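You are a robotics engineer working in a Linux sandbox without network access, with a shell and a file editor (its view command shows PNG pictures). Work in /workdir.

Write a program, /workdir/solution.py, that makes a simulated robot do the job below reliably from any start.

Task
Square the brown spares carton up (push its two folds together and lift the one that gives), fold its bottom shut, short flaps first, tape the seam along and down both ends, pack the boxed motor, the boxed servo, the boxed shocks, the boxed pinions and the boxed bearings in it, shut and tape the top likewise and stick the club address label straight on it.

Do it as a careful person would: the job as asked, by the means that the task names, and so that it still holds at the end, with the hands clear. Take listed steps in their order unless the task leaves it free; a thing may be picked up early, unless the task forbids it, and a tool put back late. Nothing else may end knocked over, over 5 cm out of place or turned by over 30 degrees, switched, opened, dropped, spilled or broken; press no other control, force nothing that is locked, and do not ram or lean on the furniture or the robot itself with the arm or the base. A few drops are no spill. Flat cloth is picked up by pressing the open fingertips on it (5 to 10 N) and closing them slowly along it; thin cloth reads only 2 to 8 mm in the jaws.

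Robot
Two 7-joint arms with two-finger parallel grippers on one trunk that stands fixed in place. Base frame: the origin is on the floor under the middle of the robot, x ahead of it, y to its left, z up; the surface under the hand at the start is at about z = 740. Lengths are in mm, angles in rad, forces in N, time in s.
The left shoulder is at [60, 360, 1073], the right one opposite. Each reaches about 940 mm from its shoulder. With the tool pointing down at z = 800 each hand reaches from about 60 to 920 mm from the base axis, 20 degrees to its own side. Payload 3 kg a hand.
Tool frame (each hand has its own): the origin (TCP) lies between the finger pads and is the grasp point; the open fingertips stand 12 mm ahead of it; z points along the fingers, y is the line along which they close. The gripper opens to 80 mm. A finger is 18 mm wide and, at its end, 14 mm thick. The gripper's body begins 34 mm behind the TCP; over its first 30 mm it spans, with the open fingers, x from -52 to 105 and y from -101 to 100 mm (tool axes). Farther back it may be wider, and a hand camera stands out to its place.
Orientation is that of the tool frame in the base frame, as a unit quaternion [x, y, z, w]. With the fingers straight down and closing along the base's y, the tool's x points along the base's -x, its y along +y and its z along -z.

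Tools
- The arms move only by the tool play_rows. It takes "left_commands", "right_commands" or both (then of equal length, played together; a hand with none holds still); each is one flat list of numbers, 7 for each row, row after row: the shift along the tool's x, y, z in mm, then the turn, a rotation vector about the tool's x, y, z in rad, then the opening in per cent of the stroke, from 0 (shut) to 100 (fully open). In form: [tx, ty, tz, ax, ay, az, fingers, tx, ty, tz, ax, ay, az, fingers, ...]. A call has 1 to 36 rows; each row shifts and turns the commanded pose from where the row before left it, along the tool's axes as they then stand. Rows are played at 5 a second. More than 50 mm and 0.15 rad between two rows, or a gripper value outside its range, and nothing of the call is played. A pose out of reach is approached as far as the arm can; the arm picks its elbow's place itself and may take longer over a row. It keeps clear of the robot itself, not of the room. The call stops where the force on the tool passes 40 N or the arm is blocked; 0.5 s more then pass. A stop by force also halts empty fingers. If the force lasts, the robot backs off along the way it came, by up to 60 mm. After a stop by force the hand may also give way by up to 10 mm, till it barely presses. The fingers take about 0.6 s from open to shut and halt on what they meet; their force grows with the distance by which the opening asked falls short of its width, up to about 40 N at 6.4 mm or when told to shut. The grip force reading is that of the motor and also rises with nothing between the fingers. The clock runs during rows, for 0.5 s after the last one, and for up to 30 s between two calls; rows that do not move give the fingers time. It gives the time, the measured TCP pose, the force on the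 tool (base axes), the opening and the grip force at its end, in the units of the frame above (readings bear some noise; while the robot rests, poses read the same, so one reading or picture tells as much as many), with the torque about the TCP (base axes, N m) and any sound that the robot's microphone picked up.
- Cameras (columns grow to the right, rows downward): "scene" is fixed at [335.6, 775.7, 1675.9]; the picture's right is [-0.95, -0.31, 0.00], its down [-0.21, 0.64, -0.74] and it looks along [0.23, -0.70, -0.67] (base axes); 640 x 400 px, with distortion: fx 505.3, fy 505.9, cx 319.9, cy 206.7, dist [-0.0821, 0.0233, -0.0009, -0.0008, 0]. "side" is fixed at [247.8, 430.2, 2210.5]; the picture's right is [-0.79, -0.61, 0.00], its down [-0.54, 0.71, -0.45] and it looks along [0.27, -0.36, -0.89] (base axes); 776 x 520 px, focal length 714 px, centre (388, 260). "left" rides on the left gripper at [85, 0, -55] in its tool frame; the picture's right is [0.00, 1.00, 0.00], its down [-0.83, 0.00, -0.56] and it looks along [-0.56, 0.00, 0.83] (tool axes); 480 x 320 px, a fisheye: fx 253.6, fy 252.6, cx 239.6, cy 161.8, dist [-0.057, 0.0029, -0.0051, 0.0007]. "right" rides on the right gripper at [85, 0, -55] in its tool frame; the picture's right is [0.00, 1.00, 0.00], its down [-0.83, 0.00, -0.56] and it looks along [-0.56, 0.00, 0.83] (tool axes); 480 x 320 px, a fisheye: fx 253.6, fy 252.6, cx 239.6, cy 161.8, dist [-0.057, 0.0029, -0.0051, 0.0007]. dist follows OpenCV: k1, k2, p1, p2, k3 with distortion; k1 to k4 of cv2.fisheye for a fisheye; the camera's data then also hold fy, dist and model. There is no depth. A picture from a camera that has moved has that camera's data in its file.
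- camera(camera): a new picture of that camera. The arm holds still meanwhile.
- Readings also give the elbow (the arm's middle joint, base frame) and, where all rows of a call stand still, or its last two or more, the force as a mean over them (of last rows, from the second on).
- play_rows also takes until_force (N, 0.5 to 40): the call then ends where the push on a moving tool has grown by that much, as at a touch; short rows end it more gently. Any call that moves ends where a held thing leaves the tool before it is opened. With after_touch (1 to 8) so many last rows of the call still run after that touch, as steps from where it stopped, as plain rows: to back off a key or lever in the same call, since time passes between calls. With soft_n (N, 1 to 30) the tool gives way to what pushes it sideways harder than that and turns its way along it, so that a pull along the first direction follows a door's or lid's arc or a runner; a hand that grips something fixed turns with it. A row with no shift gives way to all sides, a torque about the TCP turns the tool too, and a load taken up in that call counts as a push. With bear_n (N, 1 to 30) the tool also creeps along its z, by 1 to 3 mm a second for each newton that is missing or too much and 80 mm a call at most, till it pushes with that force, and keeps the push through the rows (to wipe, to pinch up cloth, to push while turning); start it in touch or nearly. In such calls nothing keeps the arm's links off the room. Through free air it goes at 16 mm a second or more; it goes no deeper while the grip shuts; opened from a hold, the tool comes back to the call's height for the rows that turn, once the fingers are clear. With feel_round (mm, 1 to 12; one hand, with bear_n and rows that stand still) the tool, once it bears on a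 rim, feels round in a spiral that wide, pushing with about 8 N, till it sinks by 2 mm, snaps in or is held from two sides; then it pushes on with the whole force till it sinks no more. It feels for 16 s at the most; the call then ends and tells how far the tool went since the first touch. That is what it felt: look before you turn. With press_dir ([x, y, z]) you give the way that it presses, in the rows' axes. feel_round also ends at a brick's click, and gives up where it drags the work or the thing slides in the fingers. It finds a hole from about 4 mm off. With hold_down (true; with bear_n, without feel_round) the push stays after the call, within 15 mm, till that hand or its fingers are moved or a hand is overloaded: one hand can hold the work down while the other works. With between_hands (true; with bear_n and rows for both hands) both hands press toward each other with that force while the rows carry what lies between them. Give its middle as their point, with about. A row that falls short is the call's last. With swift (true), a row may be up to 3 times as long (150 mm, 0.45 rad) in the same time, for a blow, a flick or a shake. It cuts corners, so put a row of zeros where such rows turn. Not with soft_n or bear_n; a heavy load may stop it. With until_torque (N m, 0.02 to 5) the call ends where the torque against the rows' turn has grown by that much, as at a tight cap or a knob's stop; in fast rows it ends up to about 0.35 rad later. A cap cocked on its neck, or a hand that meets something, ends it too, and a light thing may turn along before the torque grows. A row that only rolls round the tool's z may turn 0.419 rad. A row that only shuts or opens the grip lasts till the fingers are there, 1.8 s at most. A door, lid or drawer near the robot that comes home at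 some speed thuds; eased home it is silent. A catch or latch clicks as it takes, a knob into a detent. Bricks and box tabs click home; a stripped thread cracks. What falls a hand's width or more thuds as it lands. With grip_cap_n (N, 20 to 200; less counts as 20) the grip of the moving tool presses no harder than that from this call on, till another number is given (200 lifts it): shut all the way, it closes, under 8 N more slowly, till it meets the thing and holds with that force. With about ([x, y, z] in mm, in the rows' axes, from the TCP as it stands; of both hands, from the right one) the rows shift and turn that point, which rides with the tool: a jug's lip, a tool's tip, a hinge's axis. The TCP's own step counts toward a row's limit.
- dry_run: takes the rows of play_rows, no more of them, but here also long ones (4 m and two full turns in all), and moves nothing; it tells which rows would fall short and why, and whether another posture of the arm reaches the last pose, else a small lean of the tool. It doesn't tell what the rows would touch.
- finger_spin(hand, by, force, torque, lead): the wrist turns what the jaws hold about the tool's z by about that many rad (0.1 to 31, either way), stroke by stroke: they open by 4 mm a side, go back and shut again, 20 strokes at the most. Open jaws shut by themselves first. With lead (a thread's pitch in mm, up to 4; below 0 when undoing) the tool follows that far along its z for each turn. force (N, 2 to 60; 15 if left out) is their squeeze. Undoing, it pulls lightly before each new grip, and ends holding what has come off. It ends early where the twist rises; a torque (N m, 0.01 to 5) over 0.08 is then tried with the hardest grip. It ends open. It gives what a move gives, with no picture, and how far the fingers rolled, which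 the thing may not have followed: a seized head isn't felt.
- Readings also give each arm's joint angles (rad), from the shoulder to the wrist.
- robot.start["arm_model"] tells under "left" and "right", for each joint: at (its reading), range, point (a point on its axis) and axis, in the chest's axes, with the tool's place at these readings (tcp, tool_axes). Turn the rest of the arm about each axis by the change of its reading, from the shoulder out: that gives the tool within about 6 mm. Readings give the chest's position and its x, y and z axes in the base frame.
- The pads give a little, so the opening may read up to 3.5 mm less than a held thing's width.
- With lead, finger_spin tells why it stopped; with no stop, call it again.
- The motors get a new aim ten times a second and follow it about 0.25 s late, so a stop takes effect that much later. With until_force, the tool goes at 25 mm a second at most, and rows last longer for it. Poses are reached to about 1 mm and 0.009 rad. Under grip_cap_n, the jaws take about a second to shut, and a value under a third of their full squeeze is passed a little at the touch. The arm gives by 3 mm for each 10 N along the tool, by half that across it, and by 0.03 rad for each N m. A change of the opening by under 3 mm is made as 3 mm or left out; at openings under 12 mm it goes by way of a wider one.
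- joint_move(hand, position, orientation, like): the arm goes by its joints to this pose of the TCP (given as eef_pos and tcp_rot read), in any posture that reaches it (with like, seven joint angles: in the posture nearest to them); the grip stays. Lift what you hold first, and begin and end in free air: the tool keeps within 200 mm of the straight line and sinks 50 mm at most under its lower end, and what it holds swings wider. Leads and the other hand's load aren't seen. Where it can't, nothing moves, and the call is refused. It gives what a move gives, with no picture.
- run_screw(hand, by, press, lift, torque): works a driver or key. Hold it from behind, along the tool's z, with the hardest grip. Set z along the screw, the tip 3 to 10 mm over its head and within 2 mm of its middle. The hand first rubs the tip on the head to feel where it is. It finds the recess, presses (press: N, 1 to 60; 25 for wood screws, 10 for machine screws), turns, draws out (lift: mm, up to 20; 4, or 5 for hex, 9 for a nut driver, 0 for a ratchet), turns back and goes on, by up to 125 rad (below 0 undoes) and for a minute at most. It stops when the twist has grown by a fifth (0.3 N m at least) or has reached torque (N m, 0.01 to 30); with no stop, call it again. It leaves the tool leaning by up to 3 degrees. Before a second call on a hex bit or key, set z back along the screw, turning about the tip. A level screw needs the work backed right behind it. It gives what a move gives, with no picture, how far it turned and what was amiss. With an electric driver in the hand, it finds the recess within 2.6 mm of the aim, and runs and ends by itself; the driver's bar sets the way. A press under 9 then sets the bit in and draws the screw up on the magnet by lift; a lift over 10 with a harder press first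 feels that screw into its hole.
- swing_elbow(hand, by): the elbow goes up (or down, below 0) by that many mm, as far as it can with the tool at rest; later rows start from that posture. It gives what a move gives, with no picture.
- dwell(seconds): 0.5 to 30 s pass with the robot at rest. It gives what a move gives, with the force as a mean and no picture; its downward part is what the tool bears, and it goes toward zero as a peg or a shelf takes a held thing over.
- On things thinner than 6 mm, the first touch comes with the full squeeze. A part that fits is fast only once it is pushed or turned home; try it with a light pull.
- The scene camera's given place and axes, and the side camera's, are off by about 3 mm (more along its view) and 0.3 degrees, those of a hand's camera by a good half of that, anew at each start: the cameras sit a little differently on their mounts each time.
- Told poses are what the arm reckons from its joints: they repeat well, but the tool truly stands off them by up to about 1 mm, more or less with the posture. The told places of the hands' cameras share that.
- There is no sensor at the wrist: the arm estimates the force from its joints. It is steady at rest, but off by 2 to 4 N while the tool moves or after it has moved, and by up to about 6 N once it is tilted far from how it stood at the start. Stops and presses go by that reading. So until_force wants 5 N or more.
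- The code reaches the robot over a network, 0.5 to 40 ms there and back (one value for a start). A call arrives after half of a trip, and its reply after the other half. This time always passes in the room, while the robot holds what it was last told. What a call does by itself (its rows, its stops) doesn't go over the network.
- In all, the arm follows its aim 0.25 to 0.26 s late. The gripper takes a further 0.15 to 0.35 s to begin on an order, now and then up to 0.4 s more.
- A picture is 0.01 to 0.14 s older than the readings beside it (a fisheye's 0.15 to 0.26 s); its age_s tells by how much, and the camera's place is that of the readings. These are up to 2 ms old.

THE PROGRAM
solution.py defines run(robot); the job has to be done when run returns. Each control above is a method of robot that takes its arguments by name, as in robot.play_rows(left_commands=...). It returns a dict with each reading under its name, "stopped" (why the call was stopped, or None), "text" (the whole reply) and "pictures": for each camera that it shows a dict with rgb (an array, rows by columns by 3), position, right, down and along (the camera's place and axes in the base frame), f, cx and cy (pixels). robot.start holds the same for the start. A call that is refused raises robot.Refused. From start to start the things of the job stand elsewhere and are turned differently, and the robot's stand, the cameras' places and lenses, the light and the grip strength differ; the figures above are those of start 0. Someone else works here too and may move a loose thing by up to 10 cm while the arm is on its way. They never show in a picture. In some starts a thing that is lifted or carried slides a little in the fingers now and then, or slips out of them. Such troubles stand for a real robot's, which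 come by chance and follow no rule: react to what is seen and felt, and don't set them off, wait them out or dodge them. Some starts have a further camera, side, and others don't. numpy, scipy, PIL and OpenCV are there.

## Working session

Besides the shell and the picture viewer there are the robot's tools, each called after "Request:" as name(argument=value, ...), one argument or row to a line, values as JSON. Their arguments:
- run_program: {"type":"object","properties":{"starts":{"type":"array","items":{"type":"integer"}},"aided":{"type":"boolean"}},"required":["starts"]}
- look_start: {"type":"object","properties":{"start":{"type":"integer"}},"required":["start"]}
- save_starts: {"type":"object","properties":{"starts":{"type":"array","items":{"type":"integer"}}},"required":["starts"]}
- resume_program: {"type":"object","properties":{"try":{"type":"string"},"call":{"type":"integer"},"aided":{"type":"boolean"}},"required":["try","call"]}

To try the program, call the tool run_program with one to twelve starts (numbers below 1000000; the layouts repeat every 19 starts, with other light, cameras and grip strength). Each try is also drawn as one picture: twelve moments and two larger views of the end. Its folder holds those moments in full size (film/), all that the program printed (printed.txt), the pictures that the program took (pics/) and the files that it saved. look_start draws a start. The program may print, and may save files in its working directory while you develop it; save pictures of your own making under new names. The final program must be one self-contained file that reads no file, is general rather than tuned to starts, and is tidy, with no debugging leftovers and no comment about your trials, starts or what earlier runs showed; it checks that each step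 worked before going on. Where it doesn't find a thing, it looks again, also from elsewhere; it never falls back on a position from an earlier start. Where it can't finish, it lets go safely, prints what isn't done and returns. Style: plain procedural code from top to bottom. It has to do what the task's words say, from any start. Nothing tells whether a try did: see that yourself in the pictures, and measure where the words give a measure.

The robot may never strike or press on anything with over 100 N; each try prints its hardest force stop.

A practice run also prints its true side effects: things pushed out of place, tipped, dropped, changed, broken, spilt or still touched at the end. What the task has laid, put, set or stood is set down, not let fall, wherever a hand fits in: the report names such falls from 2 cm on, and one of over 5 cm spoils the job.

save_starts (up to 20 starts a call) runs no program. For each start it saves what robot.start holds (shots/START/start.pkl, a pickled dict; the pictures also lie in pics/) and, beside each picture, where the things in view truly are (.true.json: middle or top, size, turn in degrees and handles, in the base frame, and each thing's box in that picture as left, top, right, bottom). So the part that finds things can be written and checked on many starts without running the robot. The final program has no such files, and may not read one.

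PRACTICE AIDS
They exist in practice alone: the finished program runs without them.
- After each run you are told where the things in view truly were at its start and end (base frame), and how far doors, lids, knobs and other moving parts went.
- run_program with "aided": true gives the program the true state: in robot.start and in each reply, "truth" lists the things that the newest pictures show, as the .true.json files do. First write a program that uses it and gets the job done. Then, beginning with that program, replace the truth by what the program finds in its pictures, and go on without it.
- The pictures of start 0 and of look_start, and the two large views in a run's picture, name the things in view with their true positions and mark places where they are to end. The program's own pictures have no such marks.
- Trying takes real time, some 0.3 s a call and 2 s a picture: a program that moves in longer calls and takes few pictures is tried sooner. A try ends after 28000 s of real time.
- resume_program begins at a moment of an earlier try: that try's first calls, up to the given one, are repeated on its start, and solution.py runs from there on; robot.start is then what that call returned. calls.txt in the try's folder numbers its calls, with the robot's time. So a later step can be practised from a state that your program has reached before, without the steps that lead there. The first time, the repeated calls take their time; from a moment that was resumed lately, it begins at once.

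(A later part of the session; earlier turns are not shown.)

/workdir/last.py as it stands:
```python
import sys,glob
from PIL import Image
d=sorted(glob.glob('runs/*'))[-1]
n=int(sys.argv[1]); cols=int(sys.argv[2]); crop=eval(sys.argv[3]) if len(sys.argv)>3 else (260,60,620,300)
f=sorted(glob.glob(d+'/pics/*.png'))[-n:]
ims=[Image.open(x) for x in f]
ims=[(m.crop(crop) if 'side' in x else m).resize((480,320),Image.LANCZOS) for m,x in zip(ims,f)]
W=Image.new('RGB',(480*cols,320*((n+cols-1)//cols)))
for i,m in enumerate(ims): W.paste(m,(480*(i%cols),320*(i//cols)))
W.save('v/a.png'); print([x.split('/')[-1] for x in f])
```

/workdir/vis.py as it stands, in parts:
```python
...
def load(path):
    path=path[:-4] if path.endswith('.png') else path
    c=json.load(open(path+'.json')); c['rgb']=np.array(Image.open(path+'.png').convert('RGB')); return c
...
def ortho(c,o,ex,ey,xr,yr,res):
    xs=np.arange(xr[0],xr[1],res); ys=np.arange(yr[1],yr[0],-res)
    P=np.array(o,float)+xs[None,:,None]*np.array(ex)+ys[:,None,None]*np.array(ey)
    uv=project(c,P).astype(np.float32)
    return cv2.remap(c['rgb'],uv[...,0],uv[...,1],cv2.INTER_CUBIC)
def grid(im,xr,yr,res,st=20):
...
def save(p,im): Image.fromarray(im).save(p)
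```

```bash
cd /workdir; ls
```

```text
__pycache__
base.py
exp.py
fake.py
ik.py
kin.py
last.py
lastm.sh
mk.sh
mont.py
pics
runs
shots
solution.py
start0
steps.py
t.py
v
vis.py
```

```bash
cd /workdir; cat base.py; echo ------------; cat steps.py; echo -----------; cat exp.py
```

```text
import numpy as np
import cv2
from scipy.spatial.transform import Rotation as Rot

X, Y, Z = np.eye(3)
TABLE = 740.0
HANDS = ('left', 'right')
SIDE = {'left': 1, 'right': -1}
S = {}


class Failed(Exception):
    pass


def unit(v):
    v = np.asarray(v, float)
    return v / np.linalg.norm(v)


def rot(axis, deg):
    return Rot.from_rotvec(unit(axis) * np.radians(deg)).as_matrix()


def sin(deg):
    return np.sin(np.radians(deg))


def cos(deg):
    return np.cos(np.radians(deg))


def heading(deg):
    return np.array([cos(deg), sin(deg), 0.0])


def wrap(deg, period=360.0):
    return (deg + period / 2) % period - period / 2


def tool(z, x):
    """Tool axes with the fingers along z and the camera toward x."""
    z = unit(z)
    x = unit(np.asarray(x, float) - z * np.dot(x, z))
    return np.column_stack([x, np.cross(z, x), z])


def at(point, R, offset):
    """The pose that puts the tool's point `offset` on `point`."""
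    return np.asarray(point, float) - R @ np.asarray(offset, float), R


DOWN = tool(-Z, -X)


def begin(robot):
    S.update(robot=robot, read=robot.start, aim={}, grip={}, model=robot.start.get('arm_model') or MODEL)
    for hand in HANDS:
        S['aim'][hand] = pose(hand)
        S['grip'][hand] = min(80.0, width(hand))


def pose(hand):
    r = S['read']
    return np.array(r[hand + '_eef_pos'], float), Rot.from_quat(r[hand + '_tcp_rot']).as_matrix()


def aim(hand):
    return S['aim'][hand]


def width(hand):
    return S['read'][hand + '_gripper_width']


def force(hand):
    return np.array(S['read'][hand + '_wrist_force'], float)


def between(a, b, share):
    turn = Rot.from_matrix(a[1].T @ b[1]).as_rotvec()
    return a[0] + (b[0] - a[0]) * share, a[1] @ Rot.from_rotvec(turn * share).as_matrix()


def gap(a, b):
    return np.linalg.norm(b[0] - a[0]), Rot.from_matrix(a[1].T @ b[1]).magnitude()


def move(left=None, right=None, speed=220.0, spin=0.7, **options):
    """Take the hands through their poses, in step with each other, on straight lines."""
    paths = {h: ([p] if isinstance(p, tuple) else list(p)) for h, p in zip(HANDS, (left, right)) if p is not None}
    legs = max(len(p) for p in paths.values())
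    paths = {h: [aim(h)] + p + [p[-1]] * (legs - len(p)) for h, p in paths.items()}
    times = [0.0]
    for k in range(legs):
        gaps = [gap(p[k], p[k + 1]) for p in paths.values()]
        times.append(times[-1] + max(max(d / speed, a / spin, 1e-4) for d, a in gaps))
    count = max(1, int(np.ceil(times[-1] * 5)))
    marks = np.interp(np.linspace(0, times[-1], count + 1)[1:], times, np.arange(legs + 1))
    dense = {h: [between(p[min(int(m), legs - 1)], p[min(int(m), legs - 1) + 1], m - min(int(m), legs - 1))
                 for m in marks] for h, p in paths.items()}
    return play(dense, **options)


def play(dense, **options):
    """Play poses row by row. Returns why the robot stopped, or None."""
    count = len(next(iter(dense.values())))
    size = int(np.ceil(count / np.ceil(count / 36)))
    for first in range(0, count, size):
        commands = {}
        for hand, path in dense.items():
            p, R = aim(hand)
            rows = []
            for q, Q in path[first:first + size]:
                rows += [*(R.T @ (q - p)), *Rot.from_matrix(R.T @ Q).as_rotvec(), S['grip'][hand] / 0.8]
                p, R = q, Q
            commands[hand + '_commands'] = [float(v) for v in rows]
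            S['aim'][hand] = p, R
        S['read'] = S['robot'].play_rows(**commands, **options)
        odd = [l for l in S['read']['text'].split('\n') if not l.startswith(('clock', 'left_', 'right_', 'chest', 'left joints', 'right joints'))]
        odd = [l for l in odd if l and not l.startswith('stops so far')]
        if odd and not options.get('until_force'): print('  !!', ' | '.join(odd)[:200])
        if 'out of reach' in S['read']['text']:
            joints('reach'); raise Failed('out of reach')
        if S['read']['stopped']:
            for hand in dense:
                S['aim'][hand] = pose(hand)
            return S['read']['stopped']
    return None


def go(hand, target, **options):
    return move(**{hand: target}, **options)


def shifted(hand, by):
    return aim(hand)[0] + by, aim(hand)[1]


def jaws(left=None, right=None):
    """Set the openings in mm and wait for the fingers."""
    asked = {h: w for h, w in zip(HANDS, (left, right)) if w is not None}
    S['grip'].update(asked)
    play({h: [aim(h)] * 4 for h in asked})


def arm(hand, angles):
    """The tool's pose and the arm's Jacobian at these joint angles."""
    model = S['model'][hand]
    R, t, points, axes = np.eye(3), np.array(S['read']['chest position'], float), [], []
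    for point, axis, turn in zip(model['point'], model['axis'], np.subtract(angles, model['at'])):
        points.append(R @ point + t)
        axes.append(R @ axis)
        R = R @ rot(axis, np.degrees(turn))
        t = points[-1] - R @ point
    tcp = R @ model['tcp'] + t
    return tcp, R @ np.transpose(model['tool_axes']), np.hstack([np.cross(axes, tcp - points) / 300, axes]).T


def route(hand, target, steps=24):
    """A straight way to a pose on which the wrist rolls the way round that its range allows."""
    p, R = aim(hand)
    normal = np.cross(R[:, 2], target[1][:, 2])
    tilt = normal / max(np.linalg.norm(normal), 1e-9) * np.arctan2(np.linalg.norm(normal), R[:, 2] @ target[1][:, 2])
    left_over = (Rot.from_rotvec(tilt).as_matrix() @ R).T @ target[1]
    roll = np.degrees(np.arctan2(left_over[1, 0], left_over[0, 0]))
    way = lambda roll: [(p + (target[0] - p) * s, Rot.from_rotvec(tilt * s).as_matrix() @ R @ rot(Z, roll * s))
                        for s in np.linspace(0, 1, steps + 1)[1:]]
    angles = np.array(S['read'][hand + '_joint angles'], float)
    for q, Q in way(roll):
        tcp, axes, J = arm(hand, angles)
        error = np.r_[(q - tcp) / 300, Rot.from_matrix(Q @ axes.T).as_rotvec()]
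        angles += J.T @ np.linalg.solve(J @ J.T + 1e-3 * np.eye(6), error)
    turns = round((angles[6] - np.mean(S['model'][hand]['range'][6])) / (2 * np.pi))
    return way(roll - 360 * turns * np.sign(arm(hand, angles)[2][3:, 6] @ target[1][:, 2]))


def travel(left=None, right=None, **options):
    """Go through free air to these poses."""
    return move(*[None if p is None else route(h, p) for h, p in zip(HANDS, (left, right))], **options)


def camera_pose(eye, target, top):
    """The tool pose that puts the hand's camera at `eye`, looking at `target`, the picture's top toward `top`."""
    along = unit(np.asarray(target, float) - eye)
    down = unit(-np.asarray(top, float) + along * np.dot(top, along))
    R = tool(0.827 * along - 0.562 * down, -0.562 * along - 0.827 * down)
    return at(eye, R, [85, 0, -55])


# ---- dev
MODEL = {'left': {'at': [0.27384, -0.08866, 0.08796, 2.13663, 0.00873, 1.09397, 0.35762], 'range': [[-2.86234, 2.86234], [-1.72788, 1.72788], [-2.86234, 2.86234], [0.10472, 3.03687], [-2.86234, 2.86234], [-0.57596, 3.12414], [-3.64774, 2.07694]], 'point': [[60.0, 360.0, 0.0], [60.0, 360.0, 0.0], [33.1, 367.6, 314.8], [109.9, 338.5, 322.0], [464.7, 205.2, 218.8], [464.7, 205.2, 218.8], [547.0, 174.4, 111.8]], 'axis': [[0.0, 0.0, -1.0], [0.2705, 0.9627, 0.0], [0.0853, -0.024, -0.9961], [0.3536, 0.9354, 0.0078], [-0.832, 0.3107, 0.4595], [0.3498, 0.9368, -0.0001], [0.0007, -0.0002, 1.0]], 'slides': [False, False, False, False, False, False, False], 'tcp': [547.0, 174.4, 11.8], 'tool_axes': [[-1.0, -0.0002, 0.0007], [-0.0001, 1.0, 0.0002], [-0.0007, 0.0002, -1.0]]}, 'right': {'at': [0.14905, 0.19443, 0.08168, 2.01498, -0.01955, 0.93305, 0.23981], 'range': [[-2.86234, 2.86234], [-1.72788, 1.72788], [-2.86234, 2.86234], [0.10472, 3.03687], [-2.86234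, 2.86234], [-0.57596, 3.12414], [-3.64774, 2.07694]], 'point': [[60.0, -360.0, 0.0], [60.0, -360.0, 0.0], [120.4, -350.9, 310.0], [199.1, -332.3, 294.2], [546.8, -248.6, 131.7], [546.8, -248.6, 131.7], [632.3, -227.6, 24.7]], 'axis': [[0.0, 0.0, 1.0], [-0.1485, 0.9889, 0.0], [0.191, 0.0287, 0.9812], [-0.2271, 0.9737, 0.0158], [0.7801, 0.1916, -0.5955], [-0.2385, 0.9711, 0.0], [-0.0001, 0.0, -1.0]], 'slides': [False, False, False, False, False, False, False], 'tcp': [632.3, -227.6, -75.3], 'tool_axes': [[-1.0, -0.001, 0.0001], [-0.001, 1.0, 0.0], [-0.0001, 0.0, -1.0]]}}
def show(tag=''):
    r = S['read']
    out = [tag]
    for t in r.get('truth', []):
        n = t['name']
        if 'carton' in n and 'leaflet' not in n:
            n = n.replace('brown spares carton', '').strip()
            if 'now' in t:
                out.append(''.join(w[0] for w in n.replace('back', 'K').split()) + '=%d' % round(t['now']))
            elif not n:
                out.append('C%s y%d t%d' % ([int(x) for x in t['centre']], t['yaw'], t['tilt']))
            elif n == 'inside':
                out.append('I%s y%d' % ([int(x) for x in t['top']], t['yaw']))
    print(out[0], ' '.join(sorted(out[1:])), '| L', np.round(force('left')).astype(int), 'R', np.round(force('right')).astype(int))


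def joints(tag=''):
    print(tag, [np.round(S['read'][h + '_joint angles'], 1).tolist() for h in HANDS], [np.round(pose(h)[0] - aim(h)[0]).tolist() for h in HANDS])


def snap(*cams):
    for c in cams:
        S['robot'].camera(camera=c)



def truth(name):
    return [t for t in S['read']['truth'] if t['name'] == name][0]


def box_now():
    t = truth('brown spares carton inside'); f = truth('brown spares carton')
    w = [x['now'] for x in S['read']['truth'] if x['name'].endswith(('left wall', 'right wall'))]
    c = np.array([*t['top'][:2], 0.0])
    return c + 70 * cos(w[0] if w else 90) * heading(t['yaw']), t['yaw']
------------


CORNER = [-9, 0, 12]


def square_up(base, u, top=132):
    """base: the middle of the lower long wall on the table; u: from the fixed fold to the one that gives."""
    hinge = base + 100 * u + 4 * Z

    def stay(t):
        lean = np.interp(t, [0, 35, 75], [10, 10, 24])
        R = tool(-Z * cos(lean) + u * sin(lean), -u)
        squeeze = np.interp(t, [0, 15, 35, 70, 82, 90, 100], [6, 6, 1, -3, -3, -18, -45])
        return at(base + (-100 + squeeze) * u + (0.5 + 18 * sin(lean)) * Z, R, CORNER)

    def give(t):
        R = tool(-Z * cos(10) - u * sin(10), u)
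        squeeze = np.interp(t, [0, 15, 35, 80], [6, 6, 2, 0])
        sink = np.interp(t, [0, 30, 70, 81, 98, 112, 130], [-0.5, 0, 3, 11, 11, 5, 3])
        return at(hinge + (140 - sink) * (cos(t) * u + sin(t) * Z) - squeeze * u + 0.5 * Z, R, CORNER)

    a, b = stay(2), give(2)
    S['grip'].update(left=48, right=48)
    move((a[0] - 13 * u + 90 * Z, a[1]), (b[0] + 13 * u + 90 * Z, b[1]))
    move((a[0] - 13 * u, a[1]), (b[0] + 13 * u, b[1]), speed=100)
    move(a, b, speed=15); show('squeezed')
    ts = np.arange(2, 21, 2)
    move([stay(t) for t in ts], [give(t) for t in ts], speed=20); show('20')
    ts = np.arange(20, 101, 2)
    move([stay(t) for t in ts], [give(t) for t in ts], speed=45); show('100')
    move(shifted('left', 60 * Z - 20 * u), speed=120)
    move(shifted('left', -100 * u + 60 * Z), speed=120); show('free')
    move(right=[give(t) for t in np.arange(100, top + 1, 2)], speed=60); show('most')
    wait(20)
    move(right=[give(t) for t in np.arange(top, 119, -2)], speed=60); show('120')
    move(right=[(give(t)[0]+(120-t)*.3*Z,give(t)[1]) for t in np.arange(120, 89, -2)], speed=40); show('90')
    move(right=shifted('right', 40 * Z), speed=60); show('done')


def flip(middle, e, half, turn, end, tilts, roll0=0):
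    """Squeeze the carton between both hands along e (from the right hand to the left one) and roll it about e."""
    def poses(share, reach, lift=True):
        angle = turn * share
        tilt = np.interp(share, np.linspace(0, 1, len(tilts)), tilts)
        x = rot(e, roll0 + angle) @ Z
        c = middle + (end - middle) * share
        out = []
        for hand in HANDS:
            inward = -SIDE[hand] * e
            R = tool(inward * cos(tilt) - x * sin(tilt), x)
            out.append((c - inward * (reach + 12 * cos(tilt) + 9 * abs(sin(tilt))) + x * 12 * sin(tilt), R))
        return out
    return poses


def pusher(hinge, out, lean, reach, up):
    """Fingertips `reach` outside a hinge and `up` above it, the hand leaning outward."""
    R = tool(-Z * cos(lean) - out * sin(lean), out)
    return at(hinge + reach * out + up * Z, R, [0, 0, 12])


def on_flap(hinge, out, lean, angle, radius, face=1):
    """Fingertips on a flap that is folded inward by `angle`; face 1 is its outside, -1 its inside."""
    off = face * ((4 if face > 0 else 0) + 9 * abs(cos(angle + lean)))
    return pusher(hinge, out, lean, -radius * sin(angle) + off * cos(angle), radius * cos(angle) + off * sin(angle))


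def both(make, outs, rows, **options):
    return move(*[[make(o, *r) for r in rows] for o in outs], **options)


def wait(seconds):
    S['read'] = S['robot'].dwell(seconds=seconds)


def turn_carton(top, a, end):
    """Pinch the far long flap and draw the standing carton round till its seam points ahead."""
    by = np.degrees(np.arctan2(a[1], -a[0]))
    def grip(share, up):
        along = rot(Z, by * share) @ a
        return top + (end - top) * share + 72 * np.cross(along, Z) + (54 + up) * Z, tool(-Z, along)
    S['grip'].update(left=40)
    travel(left=grip(0, 60)); joints()
    move(left=grip(0, 0), speed=100)
    jaws(left=0); show('grip')
    move(left=[grip(s, 1) for s in np.linspace(0, 1, 13)], speed=80, spin=0.5); show('turned')
    jaws(left=40)
    move(left=grip(1, 60)); show('off')


def spread_long(top, b):
    outs = (b, -b)
    S['grip'].update(left=80, right=80)
    free = lambda o, reach, up: pusher(top + 70 * o, o, 28 if reach < 0 else 15, reach, up)
    flap = lambda o, angle, r: on_flap(top + 70 * o, o, np.interp(angle, [-70, -15], [10, 28]), angle, r, -1)
    travel(*[free(o, -25, 100) for o in outs]); joints()
    both(free, outs, [(-25, 50)], speed=80); show('in')
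    both(flap, outs, [(a, 55) for a in range(-15, -96, -10)], speed=60); show('95')
    both(flap, outs, [(a, 55) for a in range(-85, -24, 10)], speed=80); show('25')
    both(free, outs, [(5, 110)], speed=120); show('out')


def fold_short(top, a):
    outs = (a, -a)
    S['grip'].update(left=60, right=60)
    free = lambda o, reach, up: pusher(top + 100 * o - 4 * Z, o, 8 if reach > 20 else 18, reach, up)
    flap = lambda o, angle, r: on_flap(top + 100 * o - 4 * Z, o, np.interp(angle, [0, 70, 100, 150], [8, 22, 22, 17]), angle, r)
    travel(*[free(o, 38, 110) for o in outs]); joints()
    both(free, outs, [(38, 52)], speed=80); show('in')
    radius = lambda t: np.interp(t, [0, 70, 130], [52, 42, 36])
    both(flap, outs, [(t, radius(t)) for t in range(0, 91, 10)], speed=60); show('90')
    both(flap, outs, [(t, radius(t)) for t in range(90, 151, 10)], speed=40); show('most')
    wait(12)
    both(flap, outs, [(t, radius(t)) for t in range(150, 49, -10)], speed=50); show('60')
    both(free, outs, [(0, 110)], speed=120); show('out')


def fold_long(top, b):
    outs = (b, -b)
    S['grip'].update(left=80, right=80)
    free = lambda o, reach, up: pusher(top + 70 * o, o, 12, reach, up)
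    flap = lambda o, angle, r: on_flap(top + 70 * o, o, np.interp(angle, [0, 60], [12, 35]), angle, r)
    travel(*[free(o, 78, 110) for o in outs]); joints()
    both(free, outs, [(78, 32)], speed=100); show('in')
    both(free, outs, [(30, 38)], speed=60)
    both(flap, outs, [(t, 42) for t in range(0, 93, 4)], speed=50); show('90')
    wait(10)
    both(flap, outs, [(t, 42) for t in range(90, 29, -10)], speed=60); show('30')
    both(free, outs, [(20, 110)], speed=120); show('out')


ROLLER = np.array([-184.0, -33.0, 0.0])


def gun_pose(point, lean):
    """The roller's middle at a point, the handle leaning toward the robot."""
    return at(point, rot(Y, -lean) @ tool(Y, Z), ROLLER)


def take_gun(centre, yaw):
    gx, gy = heading(yaw), heading(yaw + 90)
    grip = np.array([*centre[:2], 767.0]) - 42 * gx - 19 * gy, tool(-Z, -gx)
    S['grip'].update(right=60)
    travel(right=(grip[0] + 200 * Z, grip[1]))
    move(right=grip, speed=150)
    jaws(right=0)
    move(right=(grip[0] + 260 * Z, grip[1]), speed=150)
    return grip


def hold_flaps(top, sink=3.5):
    down = lambda up: pusher(top - 78 * X, -X, 30, 0, up)
    S['grip'].update(left=60)
    travel(left=down(90))
    move(left=[down(50), down(4 + 4.5 - sink)], speed=50)


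def inspect(top):
    move(left=shifted('left', 80 * Z + 60 * Y))
    for eye, up in ((top + [-215, 90, 40], -Z), (top + [190, 110, 50], -Z)):
        target = top + np.sign(eye[0] - top[0]) * 104 * X - 30 * Z
        q = camera_pose(eye, target, up)
        travel(left=pusher(top + 220 * Y, Y, 10, 0, 130))
        travel(left=(q[0] + 80 * Z, q[1])); move(left=q); joints()
        snap('left')
-----------
STAGE=0
FAKE=False
def g(tag):
    r=S['read']
    print(tag,'w',r['right_gripper_width'],'F',np.round(force('right')-S['f0']),'T',np.round(r['right_ft_torque'],1)[1],'L',np.round(force('left')), truth('brown spares carton inside')['top'][0])
def run(robot):
    begin(robot); S['grip'].update(right=0,left=80)
    top=np.array([567,-81,912.]); S['f0']=np.array([0,-1,-5.])
    S['aim']['left']=pusher(top+58*Y,Y,40,0,3.5); S['aim']['right']=gun_pose(top-100*X+11*Z,45)
    move(left=shifted('left',1.5*Z)); g('l')
    K=top-104*X+2*Z
    arc=[gun_pose(K+(12-np.interp(t,[0,30,45,60,90],[3,.5,0,1,5]))*(cos(t)*Z-sin(t)*X),45) for t in range(0,91,15)]
    move(right=arc[:4],speed=20); g('45')
    move(right=arc[4:],speed=20); g('corner'); joints()
    move(right=gun_pose(K-6*X-30*Z,47),speed=25); g('30'); 
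    move(right=gun_pose(K-6*X-62*Z,47),speed=25); g('60'); joints()
    for l in (40,33,26,19):
        move(right=gun_pose(K-np.interp(l,[19,40],[13,6])*X-62*Z,l),speed=25); g('lean%d'%l)
    move(right=gun_pose(K-13*X-68*Z,19),speed=25); g('pull')
    move(right=gun_pose(K-45*X-62*Z,19),speed=25); g('off')
    move(right=gun_pose(K-45*X+40*Z,19),speed=60); g('up')
    move(right=gun_pose(top-50*X+100*Z-200*Y,0),speed=120); snap('side')
    inspect(top)
```

Request:
resume_program(
  try="028_start8",
  call=73,
  aided=true,
)

```text
start 8: the program ran to its end; ended at 220 s after 23 calls; force stops 0; side effects: carton gun is still touched; picture: runs/030_start8/film.png
truly, at the start (base frame, mm): brown spares carton middle [549.0, -82.0, 742.0], turned -92.0 degrees; boxed motor middle [483.0, 188.0, 760.0], turned 128.0 degrees; brown spares carton inside top [504.0, -81.0, 813.0], turned -92.0 degrees; boxed servo middle [605.0, 142.0, 753.0], turned -39.0 degrees; boxed shocks middle [710.0, 103.0, 751.0], turned 34.0 degrees; boxed pinions middle [419.0, 65.0, 750.0], turned -47.0 degrees; boxed bearings middle [762.0, -72.0, 752.0], turned -163.0 degrees; club address label middle [848.0, 153.0, 815.0], turned -89.0 degrees; brown spares carton back top flap middle [630.0, -225.0, 751.0], turned to 0.0 degrees (shut 90.0, open 0.0); brown spares carton right top flap middle [625.0, -255.0, 744.0], turned to -0.0 degrees (shut 90.0, open 0.0); brown spares carton back wall middle [544.0, -222.0, 751.0], turned to 178.0 degrees (shut 90.0, open 0.0); brown spares carton right wall middle [543.0, -253.0, 744.0], turned to 2.0 degrees (shut 90.0, open 0.0); red tape gun middle [674.0, -398.0, 769.0], turned 10.0 degrees; brown spares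 carton front top flap middle [635.0, -85.0, 742.0], turned to 0.0 degrees (shut 90.0, open 0.0); brown spares carton back bottom flap middle [458.0, -219.0, 751.0], turned to 0.0 degrees (shut 90.0, open 0.0); brown spares carton left top flap middle [632.0, -55.0, 748.0], turned to 0.0 degrees (shut 90.0, open 0.0)
truly, at the end (base frame, mm): brown spares carton middle [570.0, -147.0, 861.0], turned 1.0 degrees; boxed motor middle [483.0, 188.0, 760.0], turned 128.0 degrees; brown spares carton inside top [568.0, -75.0, 906.0], turned 1.0 degrees; boxed servo middle [553.0, 177.0, 753.0], turned -36.0 degrees; boxed shocks middle [710.0, 103.0, 751.0], turned 34.0 degrees; boxed pinions middle [419.0, 65.0, 750.0], turned -47.0 degrees; boxed bearings middle [762.0, -72.0, 752.0], turned -163.0 degrees; club address label middle [848.0, 153.0, 815.0], turned -89.0 degrees; red tape gun middle [567.0, -283.0, 1156.0], turned 57.0 degrees; brown spares carton right bottom flap middle [634.0, -73.0, 908.0], turned to 90.0 degrees (shut 90.0, open 0.0); brown spares carton right wall middle [670.0, -72.0, 861.0], turned to 89.8 degrees (shut 90.0, open 0.0); brown spares carton back bottom flap middle [567.0, -39.0, 912.0], turned to 90.3 degrees (shut 90.0, open 0.0); brown spares carton front bottom flap middle [569.0, -111.0, 912.0], turned to 90.3 degrees (shut 90.0, open 0.0); brown spares carton back wall middle [566.0, -3.0, 861.0], turned to 90.2 degrees (shut 90.0, open 0.0); brown spares carton right top flap middle [670.0, -72.0, 779.0], turned to 0.0 degrees (shut 90.0, open 0.0); brown spares carton left bottom flap middle [502.0, -76.0, 908.0], turned to 90.0 degrees (shut 90.0, open 0.0)
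truly, parts that move: brown spares carton back top flap turns from 90 (shut) to 0 (open) degrees: 0 at the start, 0 to 1.6 on the way, 1.6 at the end; brown spares carton right top flap turns from 90 (shut) to 0 (open) degrees: -0 at the start, -0 to -0 on the way, 0 at the end; brown spares carton back wall turns from 90 (shut) to 0 (open) degrees: 178 at the start, 90.2 to 178 on the way, 90.2 at the end; brown spares carton right wall turns from 90 (shut) to 0 (open) degrees: 2 at the start, 2 to 89.8 on the way, 89.8 at the end; brown spares carton front top flap turns from 90 (shut) to 0 (open) degrees: 0 at the start, 0 to 0.7 on the way, 0.7 at the end; brown spares carton back bottom flap turns from 90 (shut) to 0 (open) degrees: 0 at the start, 0 to 90.3 on the way, 90.3 at the end; brown spares carton left top flap turns from 90 (shut) to 0 (open) degrees: 0 at the start, 0 to 0 on the way, -0 at the end; brown spares carton left bottom flap turns from 90 (shut) to 0 (open) degrees: 90 at the start, 90 to 90 on the way, 90 at the end
l w 22.2 F [2. 0. 5.] T -0.6 L [-6.  1. 25.] 567.0
45 w 22.0 F [ 2.  0. -1.] T 0.2 L [-6.  0. 26.] 567.0
  !! heard: rip
corner w 22.0 F [-3. -0.  1.] T 0.6 L [-5. -0. 25.] 567.0
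 [[1.2, 0.5, -0.8, 2.0, 1.4, 0.9, -2.0], [-0.2, -0.4, 0.4, 2.9, 1.9, 1.6, -0.1]] [[0.0, 1.0, 2.0], [-1.0, 1.0, -1.0]]
30 w 22.2 F [-3.  1.  1.] T 0.5 L [-5. -0. 25.] 567.0
60 w 22.2 F [-2.  0.  1.] T 0.4 L [-5. -0. 26.] 567.0
 [[1.2, 0.5, -0.8, 2.0, 1.4, 0.9, -2.0], [-0.2, -0.2, 0.5, 2.9, 1.9, 1.5, -0.4]] [[1.0, 1.0, 2.0], [-0.0, 1.0, -1.0]]
  !! heard: snap
lean40 w 22.2 F [-8. -0.  2.] T 0.4 L [-0. -1. 24.] 568.0
lean33 w 23.0 F [-12.  -1.   8.] T 0.7 L [-0. -1. 24.] 569.0
lean26 w 24.1 F [-14.   0.  14.] T 0.8 L [ 1. -1. 24.] 569.0
lean19 w 25.3 F [-16.   0.  22.] T 0.5 L [ 2. -1. 23.] 569.0
pull w 25.5 F [-18.  -0.  32.] T 0.6 L [ 3. -2. 22.] 569.0
off w 22.0 F [ 2. -0.  0.] T -0.0 L [ 1. -2. 24.] 569.0
up w 22.0 F [ 0. -1. -2.] T -0.0 L [-0. -1. 26.] 569.0
 [[1.3, 0.1, -0.5, 2.5, -0.3, 0.0, 0.4], [-0.4, -0.0, 0.1, 2.2, 1.4, 1.8, 0.9]] [[0.0, 2.0, -6.0], [-1.0, -0.0, -1.0]]
 [[0.6, 0.9, -0.3, 1.1, 0.7, 1.4, -2.0], [-0.4, -0.0, 0.1, 2.2, 1.4, 1.8, 0.9]] [[0.0, 3.0, -9.0], [-0.0, -1.0, -1.0]]
```

```bash
cd /workdir; python3 last.py 3 3; cat runs/030_start8/calls.txt | tail -26
```

```text
['113_side.png', '119_left.png', '123_left.png']
71 178.8 s play_rows
72 183.1 s play_rows
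73 187.4 s play_rows
74 188.1 s play_rows
75 189.5 s play_rows
76 190.6 s play_rows
77 192.5 s play_rows
78 194.4 s play_rows
79 195.9 s play_rows
80 197.4 s play_rows
81 199.0 s play_rows
82 200.5 s play_rows
83 201.4 s play_rows
84 203.3 s play_rows
85 205.6 s play_rows
86 208.4 s play_rows
87 208.4 s camera
88 209.7 s play_rows
89 211.0 s play_rows
90 212.9 s play_rows
91 213.8 s play_rows
92 213.8 s camera
93 215.8 s play_rows
94 218.3 s play_rows
95 219.9 s play_rows
96 220.0 s camera
```

View /workdir/v/a.png

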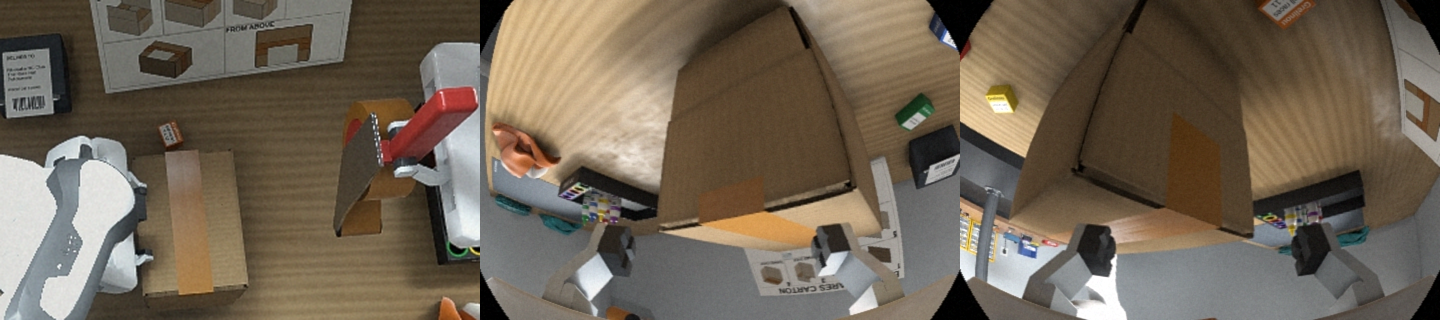

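```bash
cd /workdir; python3 -c "
from PIL import Image
a=Image.open('runs/030_start8/pics/119_left.png').crop((140,100,440,280)).resize((1200,720),Image.LANCZOS)
a.save('v/a.png')
"; cat vis.py; cat last.py; cat mk.sh; cat fake.py
```

```text
import numpy as np, cv2, json
from PIL import Image
def load(path):
    path=path[:-4] if path.endswith('.png') else path
    c=json.load(open(path+'.json')); c['rgb']=np.array(Image.open(path+'.png').convert('RGB')); return c
def project(c, P):
    P=np.asarray(P,float)
    q=(P-c['position'])@np.array([c['right'],c['down'],c['along']],float).T
    d=c.get('dist',[0]*5)
    if c.get('model')=='fisheye':
        r=np.maximum(np.hypot(q[...,0],q[...,1]),1e-9); t=np.arctan2(r,q[...,2]); t2=t*t
        k=t*(1+t2*(d[0]+t2*(d[1]+t2*(d[2]+t2*d[3]))))/r
        x,y=q[...,0]*k,q[...,1]*k
    else:
        z=np.maximum(q[...,2],1e-3); a,b=q[...,0]/z,q[...,1]/z; r2=a*a+b*b
        k=1+r2*(d[0]+r2*(d[1]+r2*d[4]))
        x=a*k+2*d[2]*a*b+d[3]*(r2+2*a*a); y=b*k+d[2]*(r2+2*b*b)+2*d[3]*a*b
    return np.stack([c['cx']+c['f']*x,c['cy']+c.get('fy',c['f'])*y],-1)
def ray(c,uv):
    K=np.array([[c['f'],0,c['cx']],[0,c.get('fy',c['f']),c['cy']],[0,0,1]])
    uv=np.array(uv,float).reshape(-1,1,2)
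    if c.get('model')=='fisheye': n=cv2.fisheye.undistortPoints(uv,K,np.array(c['dist'],float))
    else: n=cv2.undistortPoints(uv,K,np.array(c.get('dist',[0]*5),float))
    d=np.c_[n.reshape(-1,2),np.ones(len(n))]@np.array([c['right'],c['down'],c['along']],float)
    return d/np.linalg.norm(d,axis=1)[:,None]
def ortho(c,o,ex,ey,xr,yr,res):
    xs=np.arange(xr[0],xr[1],res); ys=np.arange(yr[1],yr[0],-res)
    P=np.array(o,float)+xs[None,:,None]*np.array(ex)+ys[:,None,None]*np.array(ey)
    uv=project(c,P).astype(np.float32)
    return cv2.remap(c['rgb'],uv[...,0],uv[...,1],cv2.INTER_CUBIC)
def grid(im,xr,yr,res,st=20):
    im=im.copy(); ov=im.copy()
    for x in range(int(np.ceil(xr[0]/st))*st,int(xr[1]),st):
        i=int(round((x-xr[0])/res)); cv2.line(ov,(i,0),(i,im.shape[0]),(0,255,255),1)
    for y in range(int(np.ceil(yr[0]/st))*st,int(yr[1]),st):
        j=int(round((yr[1]-y)/res)); cv2.line(ov,(0,j),(im.shape[1],j),(0,255,255),1)
    im=cv2.addWeighted(im,.8,ov,.2,0)
    for x in range(int(np.ceil(xr[0]/st))*st,int(xr[1]),st):
        cv2.putText(im,str(x),(int((x-xr[0])/res)+1,10),0,.35,(255,255,0),1)
    for y in range(int(np.ceil(yr[0]/st))*st,int(yr[1]),st):
        cv2.putText(im,str(y),(0,int((yr[1]-y)/res)-1),0,.35,(255,255,0),1)
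    return im
def save(p,im): Image.fromarray(im).save(p)
import sys,glob
from PIL import Image
d=sorted(glob.glob('runs/*'))[-1]
n=int(sys.argv[1]); cols=int(sys.argv[2]); crop=eval(sys.argv[3]) if len(sys.argv)>3 else (260,60,620,300)
f=sorted(glob.glob(d+'/pics/*.png'))[-n:]
ims=[Image.open(x) for x in f]
ims=[(m.crop(crop) if 'side' in x else m).resize((480,320),Image.LANCZOS) for m,x in zip(ims,f)]
W=Image.new('RGB',(480*cols,320*((n+cols-1)//cols)))
for i,m in enumerate(ims): W.paste(m,(480*(i%cols),320*(i//cols)))
W.save('v/a.png'); print([x.split('/')[-1] for x in f])
#!/bin/bash
cd /workdir; cat base.py steps.py exp.py > solution.py; python3 -m py_compile solution.py
"""Kinematic dry check of solution.py (no contact)."""
import sys, pickle, runpy, numpy as np, ik, json
from scipy.spatial.transform import Rotation as Rot
class Refused(Exception): pass
class Fake:
    Refused=Refused
    def __init__(s,start):
        s.start=pickle.load(open(f'shots/{start}/start.pkl','rb'))
        s.start['truth']=json.load(open(f'shots/{start}/pics/000_scene.true.json'))
        s.r=dict(s.start); s.q={h:np.array(s.r[h+'_joint angles']) for h in ('left','right')}
        s.aim={h:(np.array(s.r[h+'_eef_pos']),Rot.from_quat(s.r[h+'_tcp_rot']).as_matrix()) for h in s.q}
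        s.n=0; s.t=0
    def out(s):
        for h in s.q:
            s.r[h+'_eef_pos']=list(s.aim[h][0]); s.r[h+'_tcp_rot']=list(Rot.from_matrix(s.aim[h][1]).as_quat()); s.r[h+'_joint angles']=list(s.q[h])
        s.r.update(stopped=None,text='',clock=s.t); s.n+=1; return dict(s.r)
    def play_rows(s,**k):
        for h in s.q:
            if h+'_commands' not in k: continue
            rows=np.reshape(k[h+'_commands'],(-1,7)); assert 1<=len(rows)<=36
            worst=(9,0);miss=0
            for r in rows:
                assert np.linalg.norm(r[:3])<=50 and np.linalg.norm(r[3:6])<=0.15 and 0<=r[6]<=100,r
                p,R=s.aim[h]; s.aim[h]=p+R@r[:3],R@Rot.from_rotvec(r[3:6]).as_matrix()
                s.q[h],e,a=ik.ik(h,*s.aim[h],s.q[h],it=14,null=0.05); miss=max(miss,e+a*100)
                m=np.minimum(s.q[h]-ik.LO,ik.HI-s.q[h]); worst=min(worst,(m.min(),m.argmin()+1))
            s.r[h+'_gripper_width']=rows[-1][6]*.8
            if worst[0]<0.2 or miss>1: print('   [fake] call',s.n+1,[f.name for f in __import__('traceback').extract_stack()[2:] if f.name not in('move','play','play_rows','travel','both')][-1:],h,'margin %.2f J%d'%worst,'miss %.0f'%miss,np.round(s.q[h],1))
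        s.t+=len(rows)/5+.5
        return s.out()
    def joint_move(s,hand,position,orientation,like=None):
        p,R=np.array(position),Rot.from_quat(orientation).as_matrix()
        c=ik.sols(hand,p,R,12)
        if not c: raise Refused('no posture')
        s.q[hand]=min(c,key=lambda q:np.linalg.norm(q-(like or s.q[hand]))); s.aim[hand]=p,R; s.t+=3
        return s.out()
    def dwell(s,seconds): s.t+=seconds; return s.out()
    def camera(s,camera): return {'pictures':s.start['pictures']}
if __name__=='__main__':
    f=Fake(int(sys.argv[1]) if len(sys.argv)>1 else 8)
    g=runpy.run_path('solution.py'); g['run'].__globals__['show']=lambda *a:None
    g['run'].__globals__['STAGE']=0; g['run'].__globals__['FAKE']=True; g['run'].__globals__['joints']=lambda *a:None
    g['run'](f); print('fake time',f.t,'calls',f.n)
```

View /workdir/v/a.png

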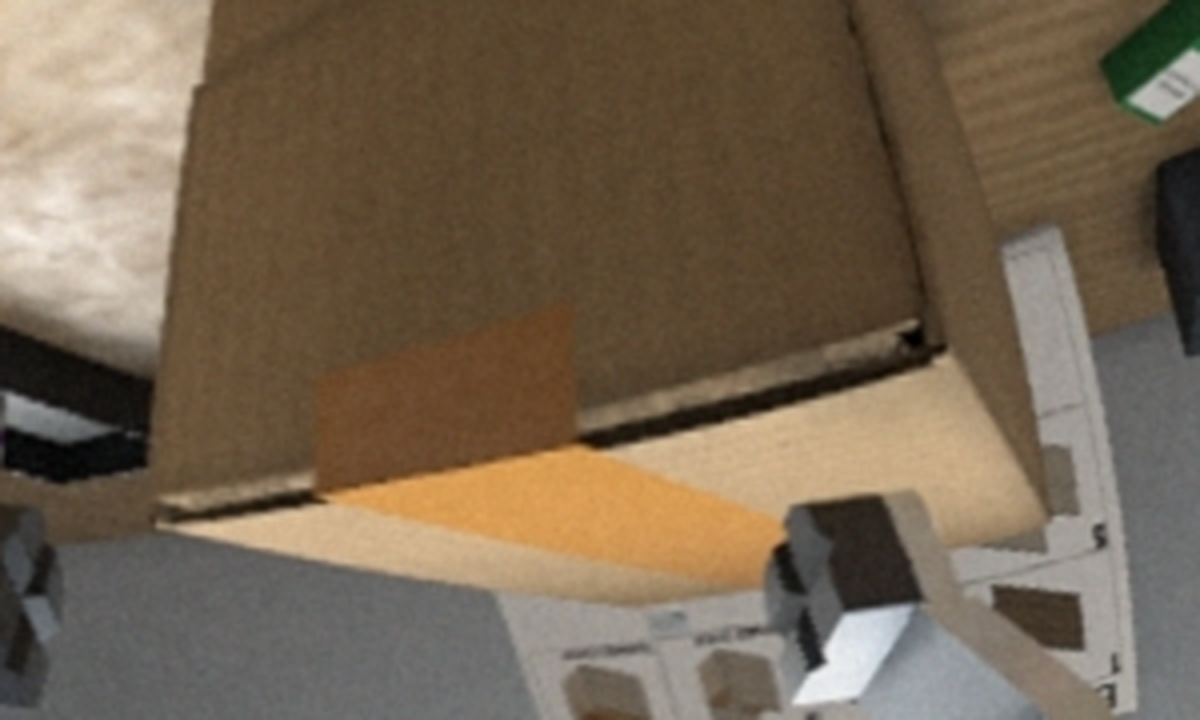

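```bash
cd /workdir
cat > t.py <<'E'
from vis import *
import sys
c=load('runs/030_start8/pics/119_left'); 
a=grid(ortho(c,[464,-77,914],[0,-1,0],[0,0,1],(-100,100),(-120,20),.33),(-100,100),(-120,20),.33)
c=load('runs/030_start8/pics/123_left'); 
b=grid(ortho(c,[672,-73,914],[0,1,0],[0,0,1],(-100,100),(-120,20),.33),(-100,100),(-120,20),.33)
save('v/a.png',np.hstack([a,b]))
E
python3 t.py
```

```text
(no output)
```

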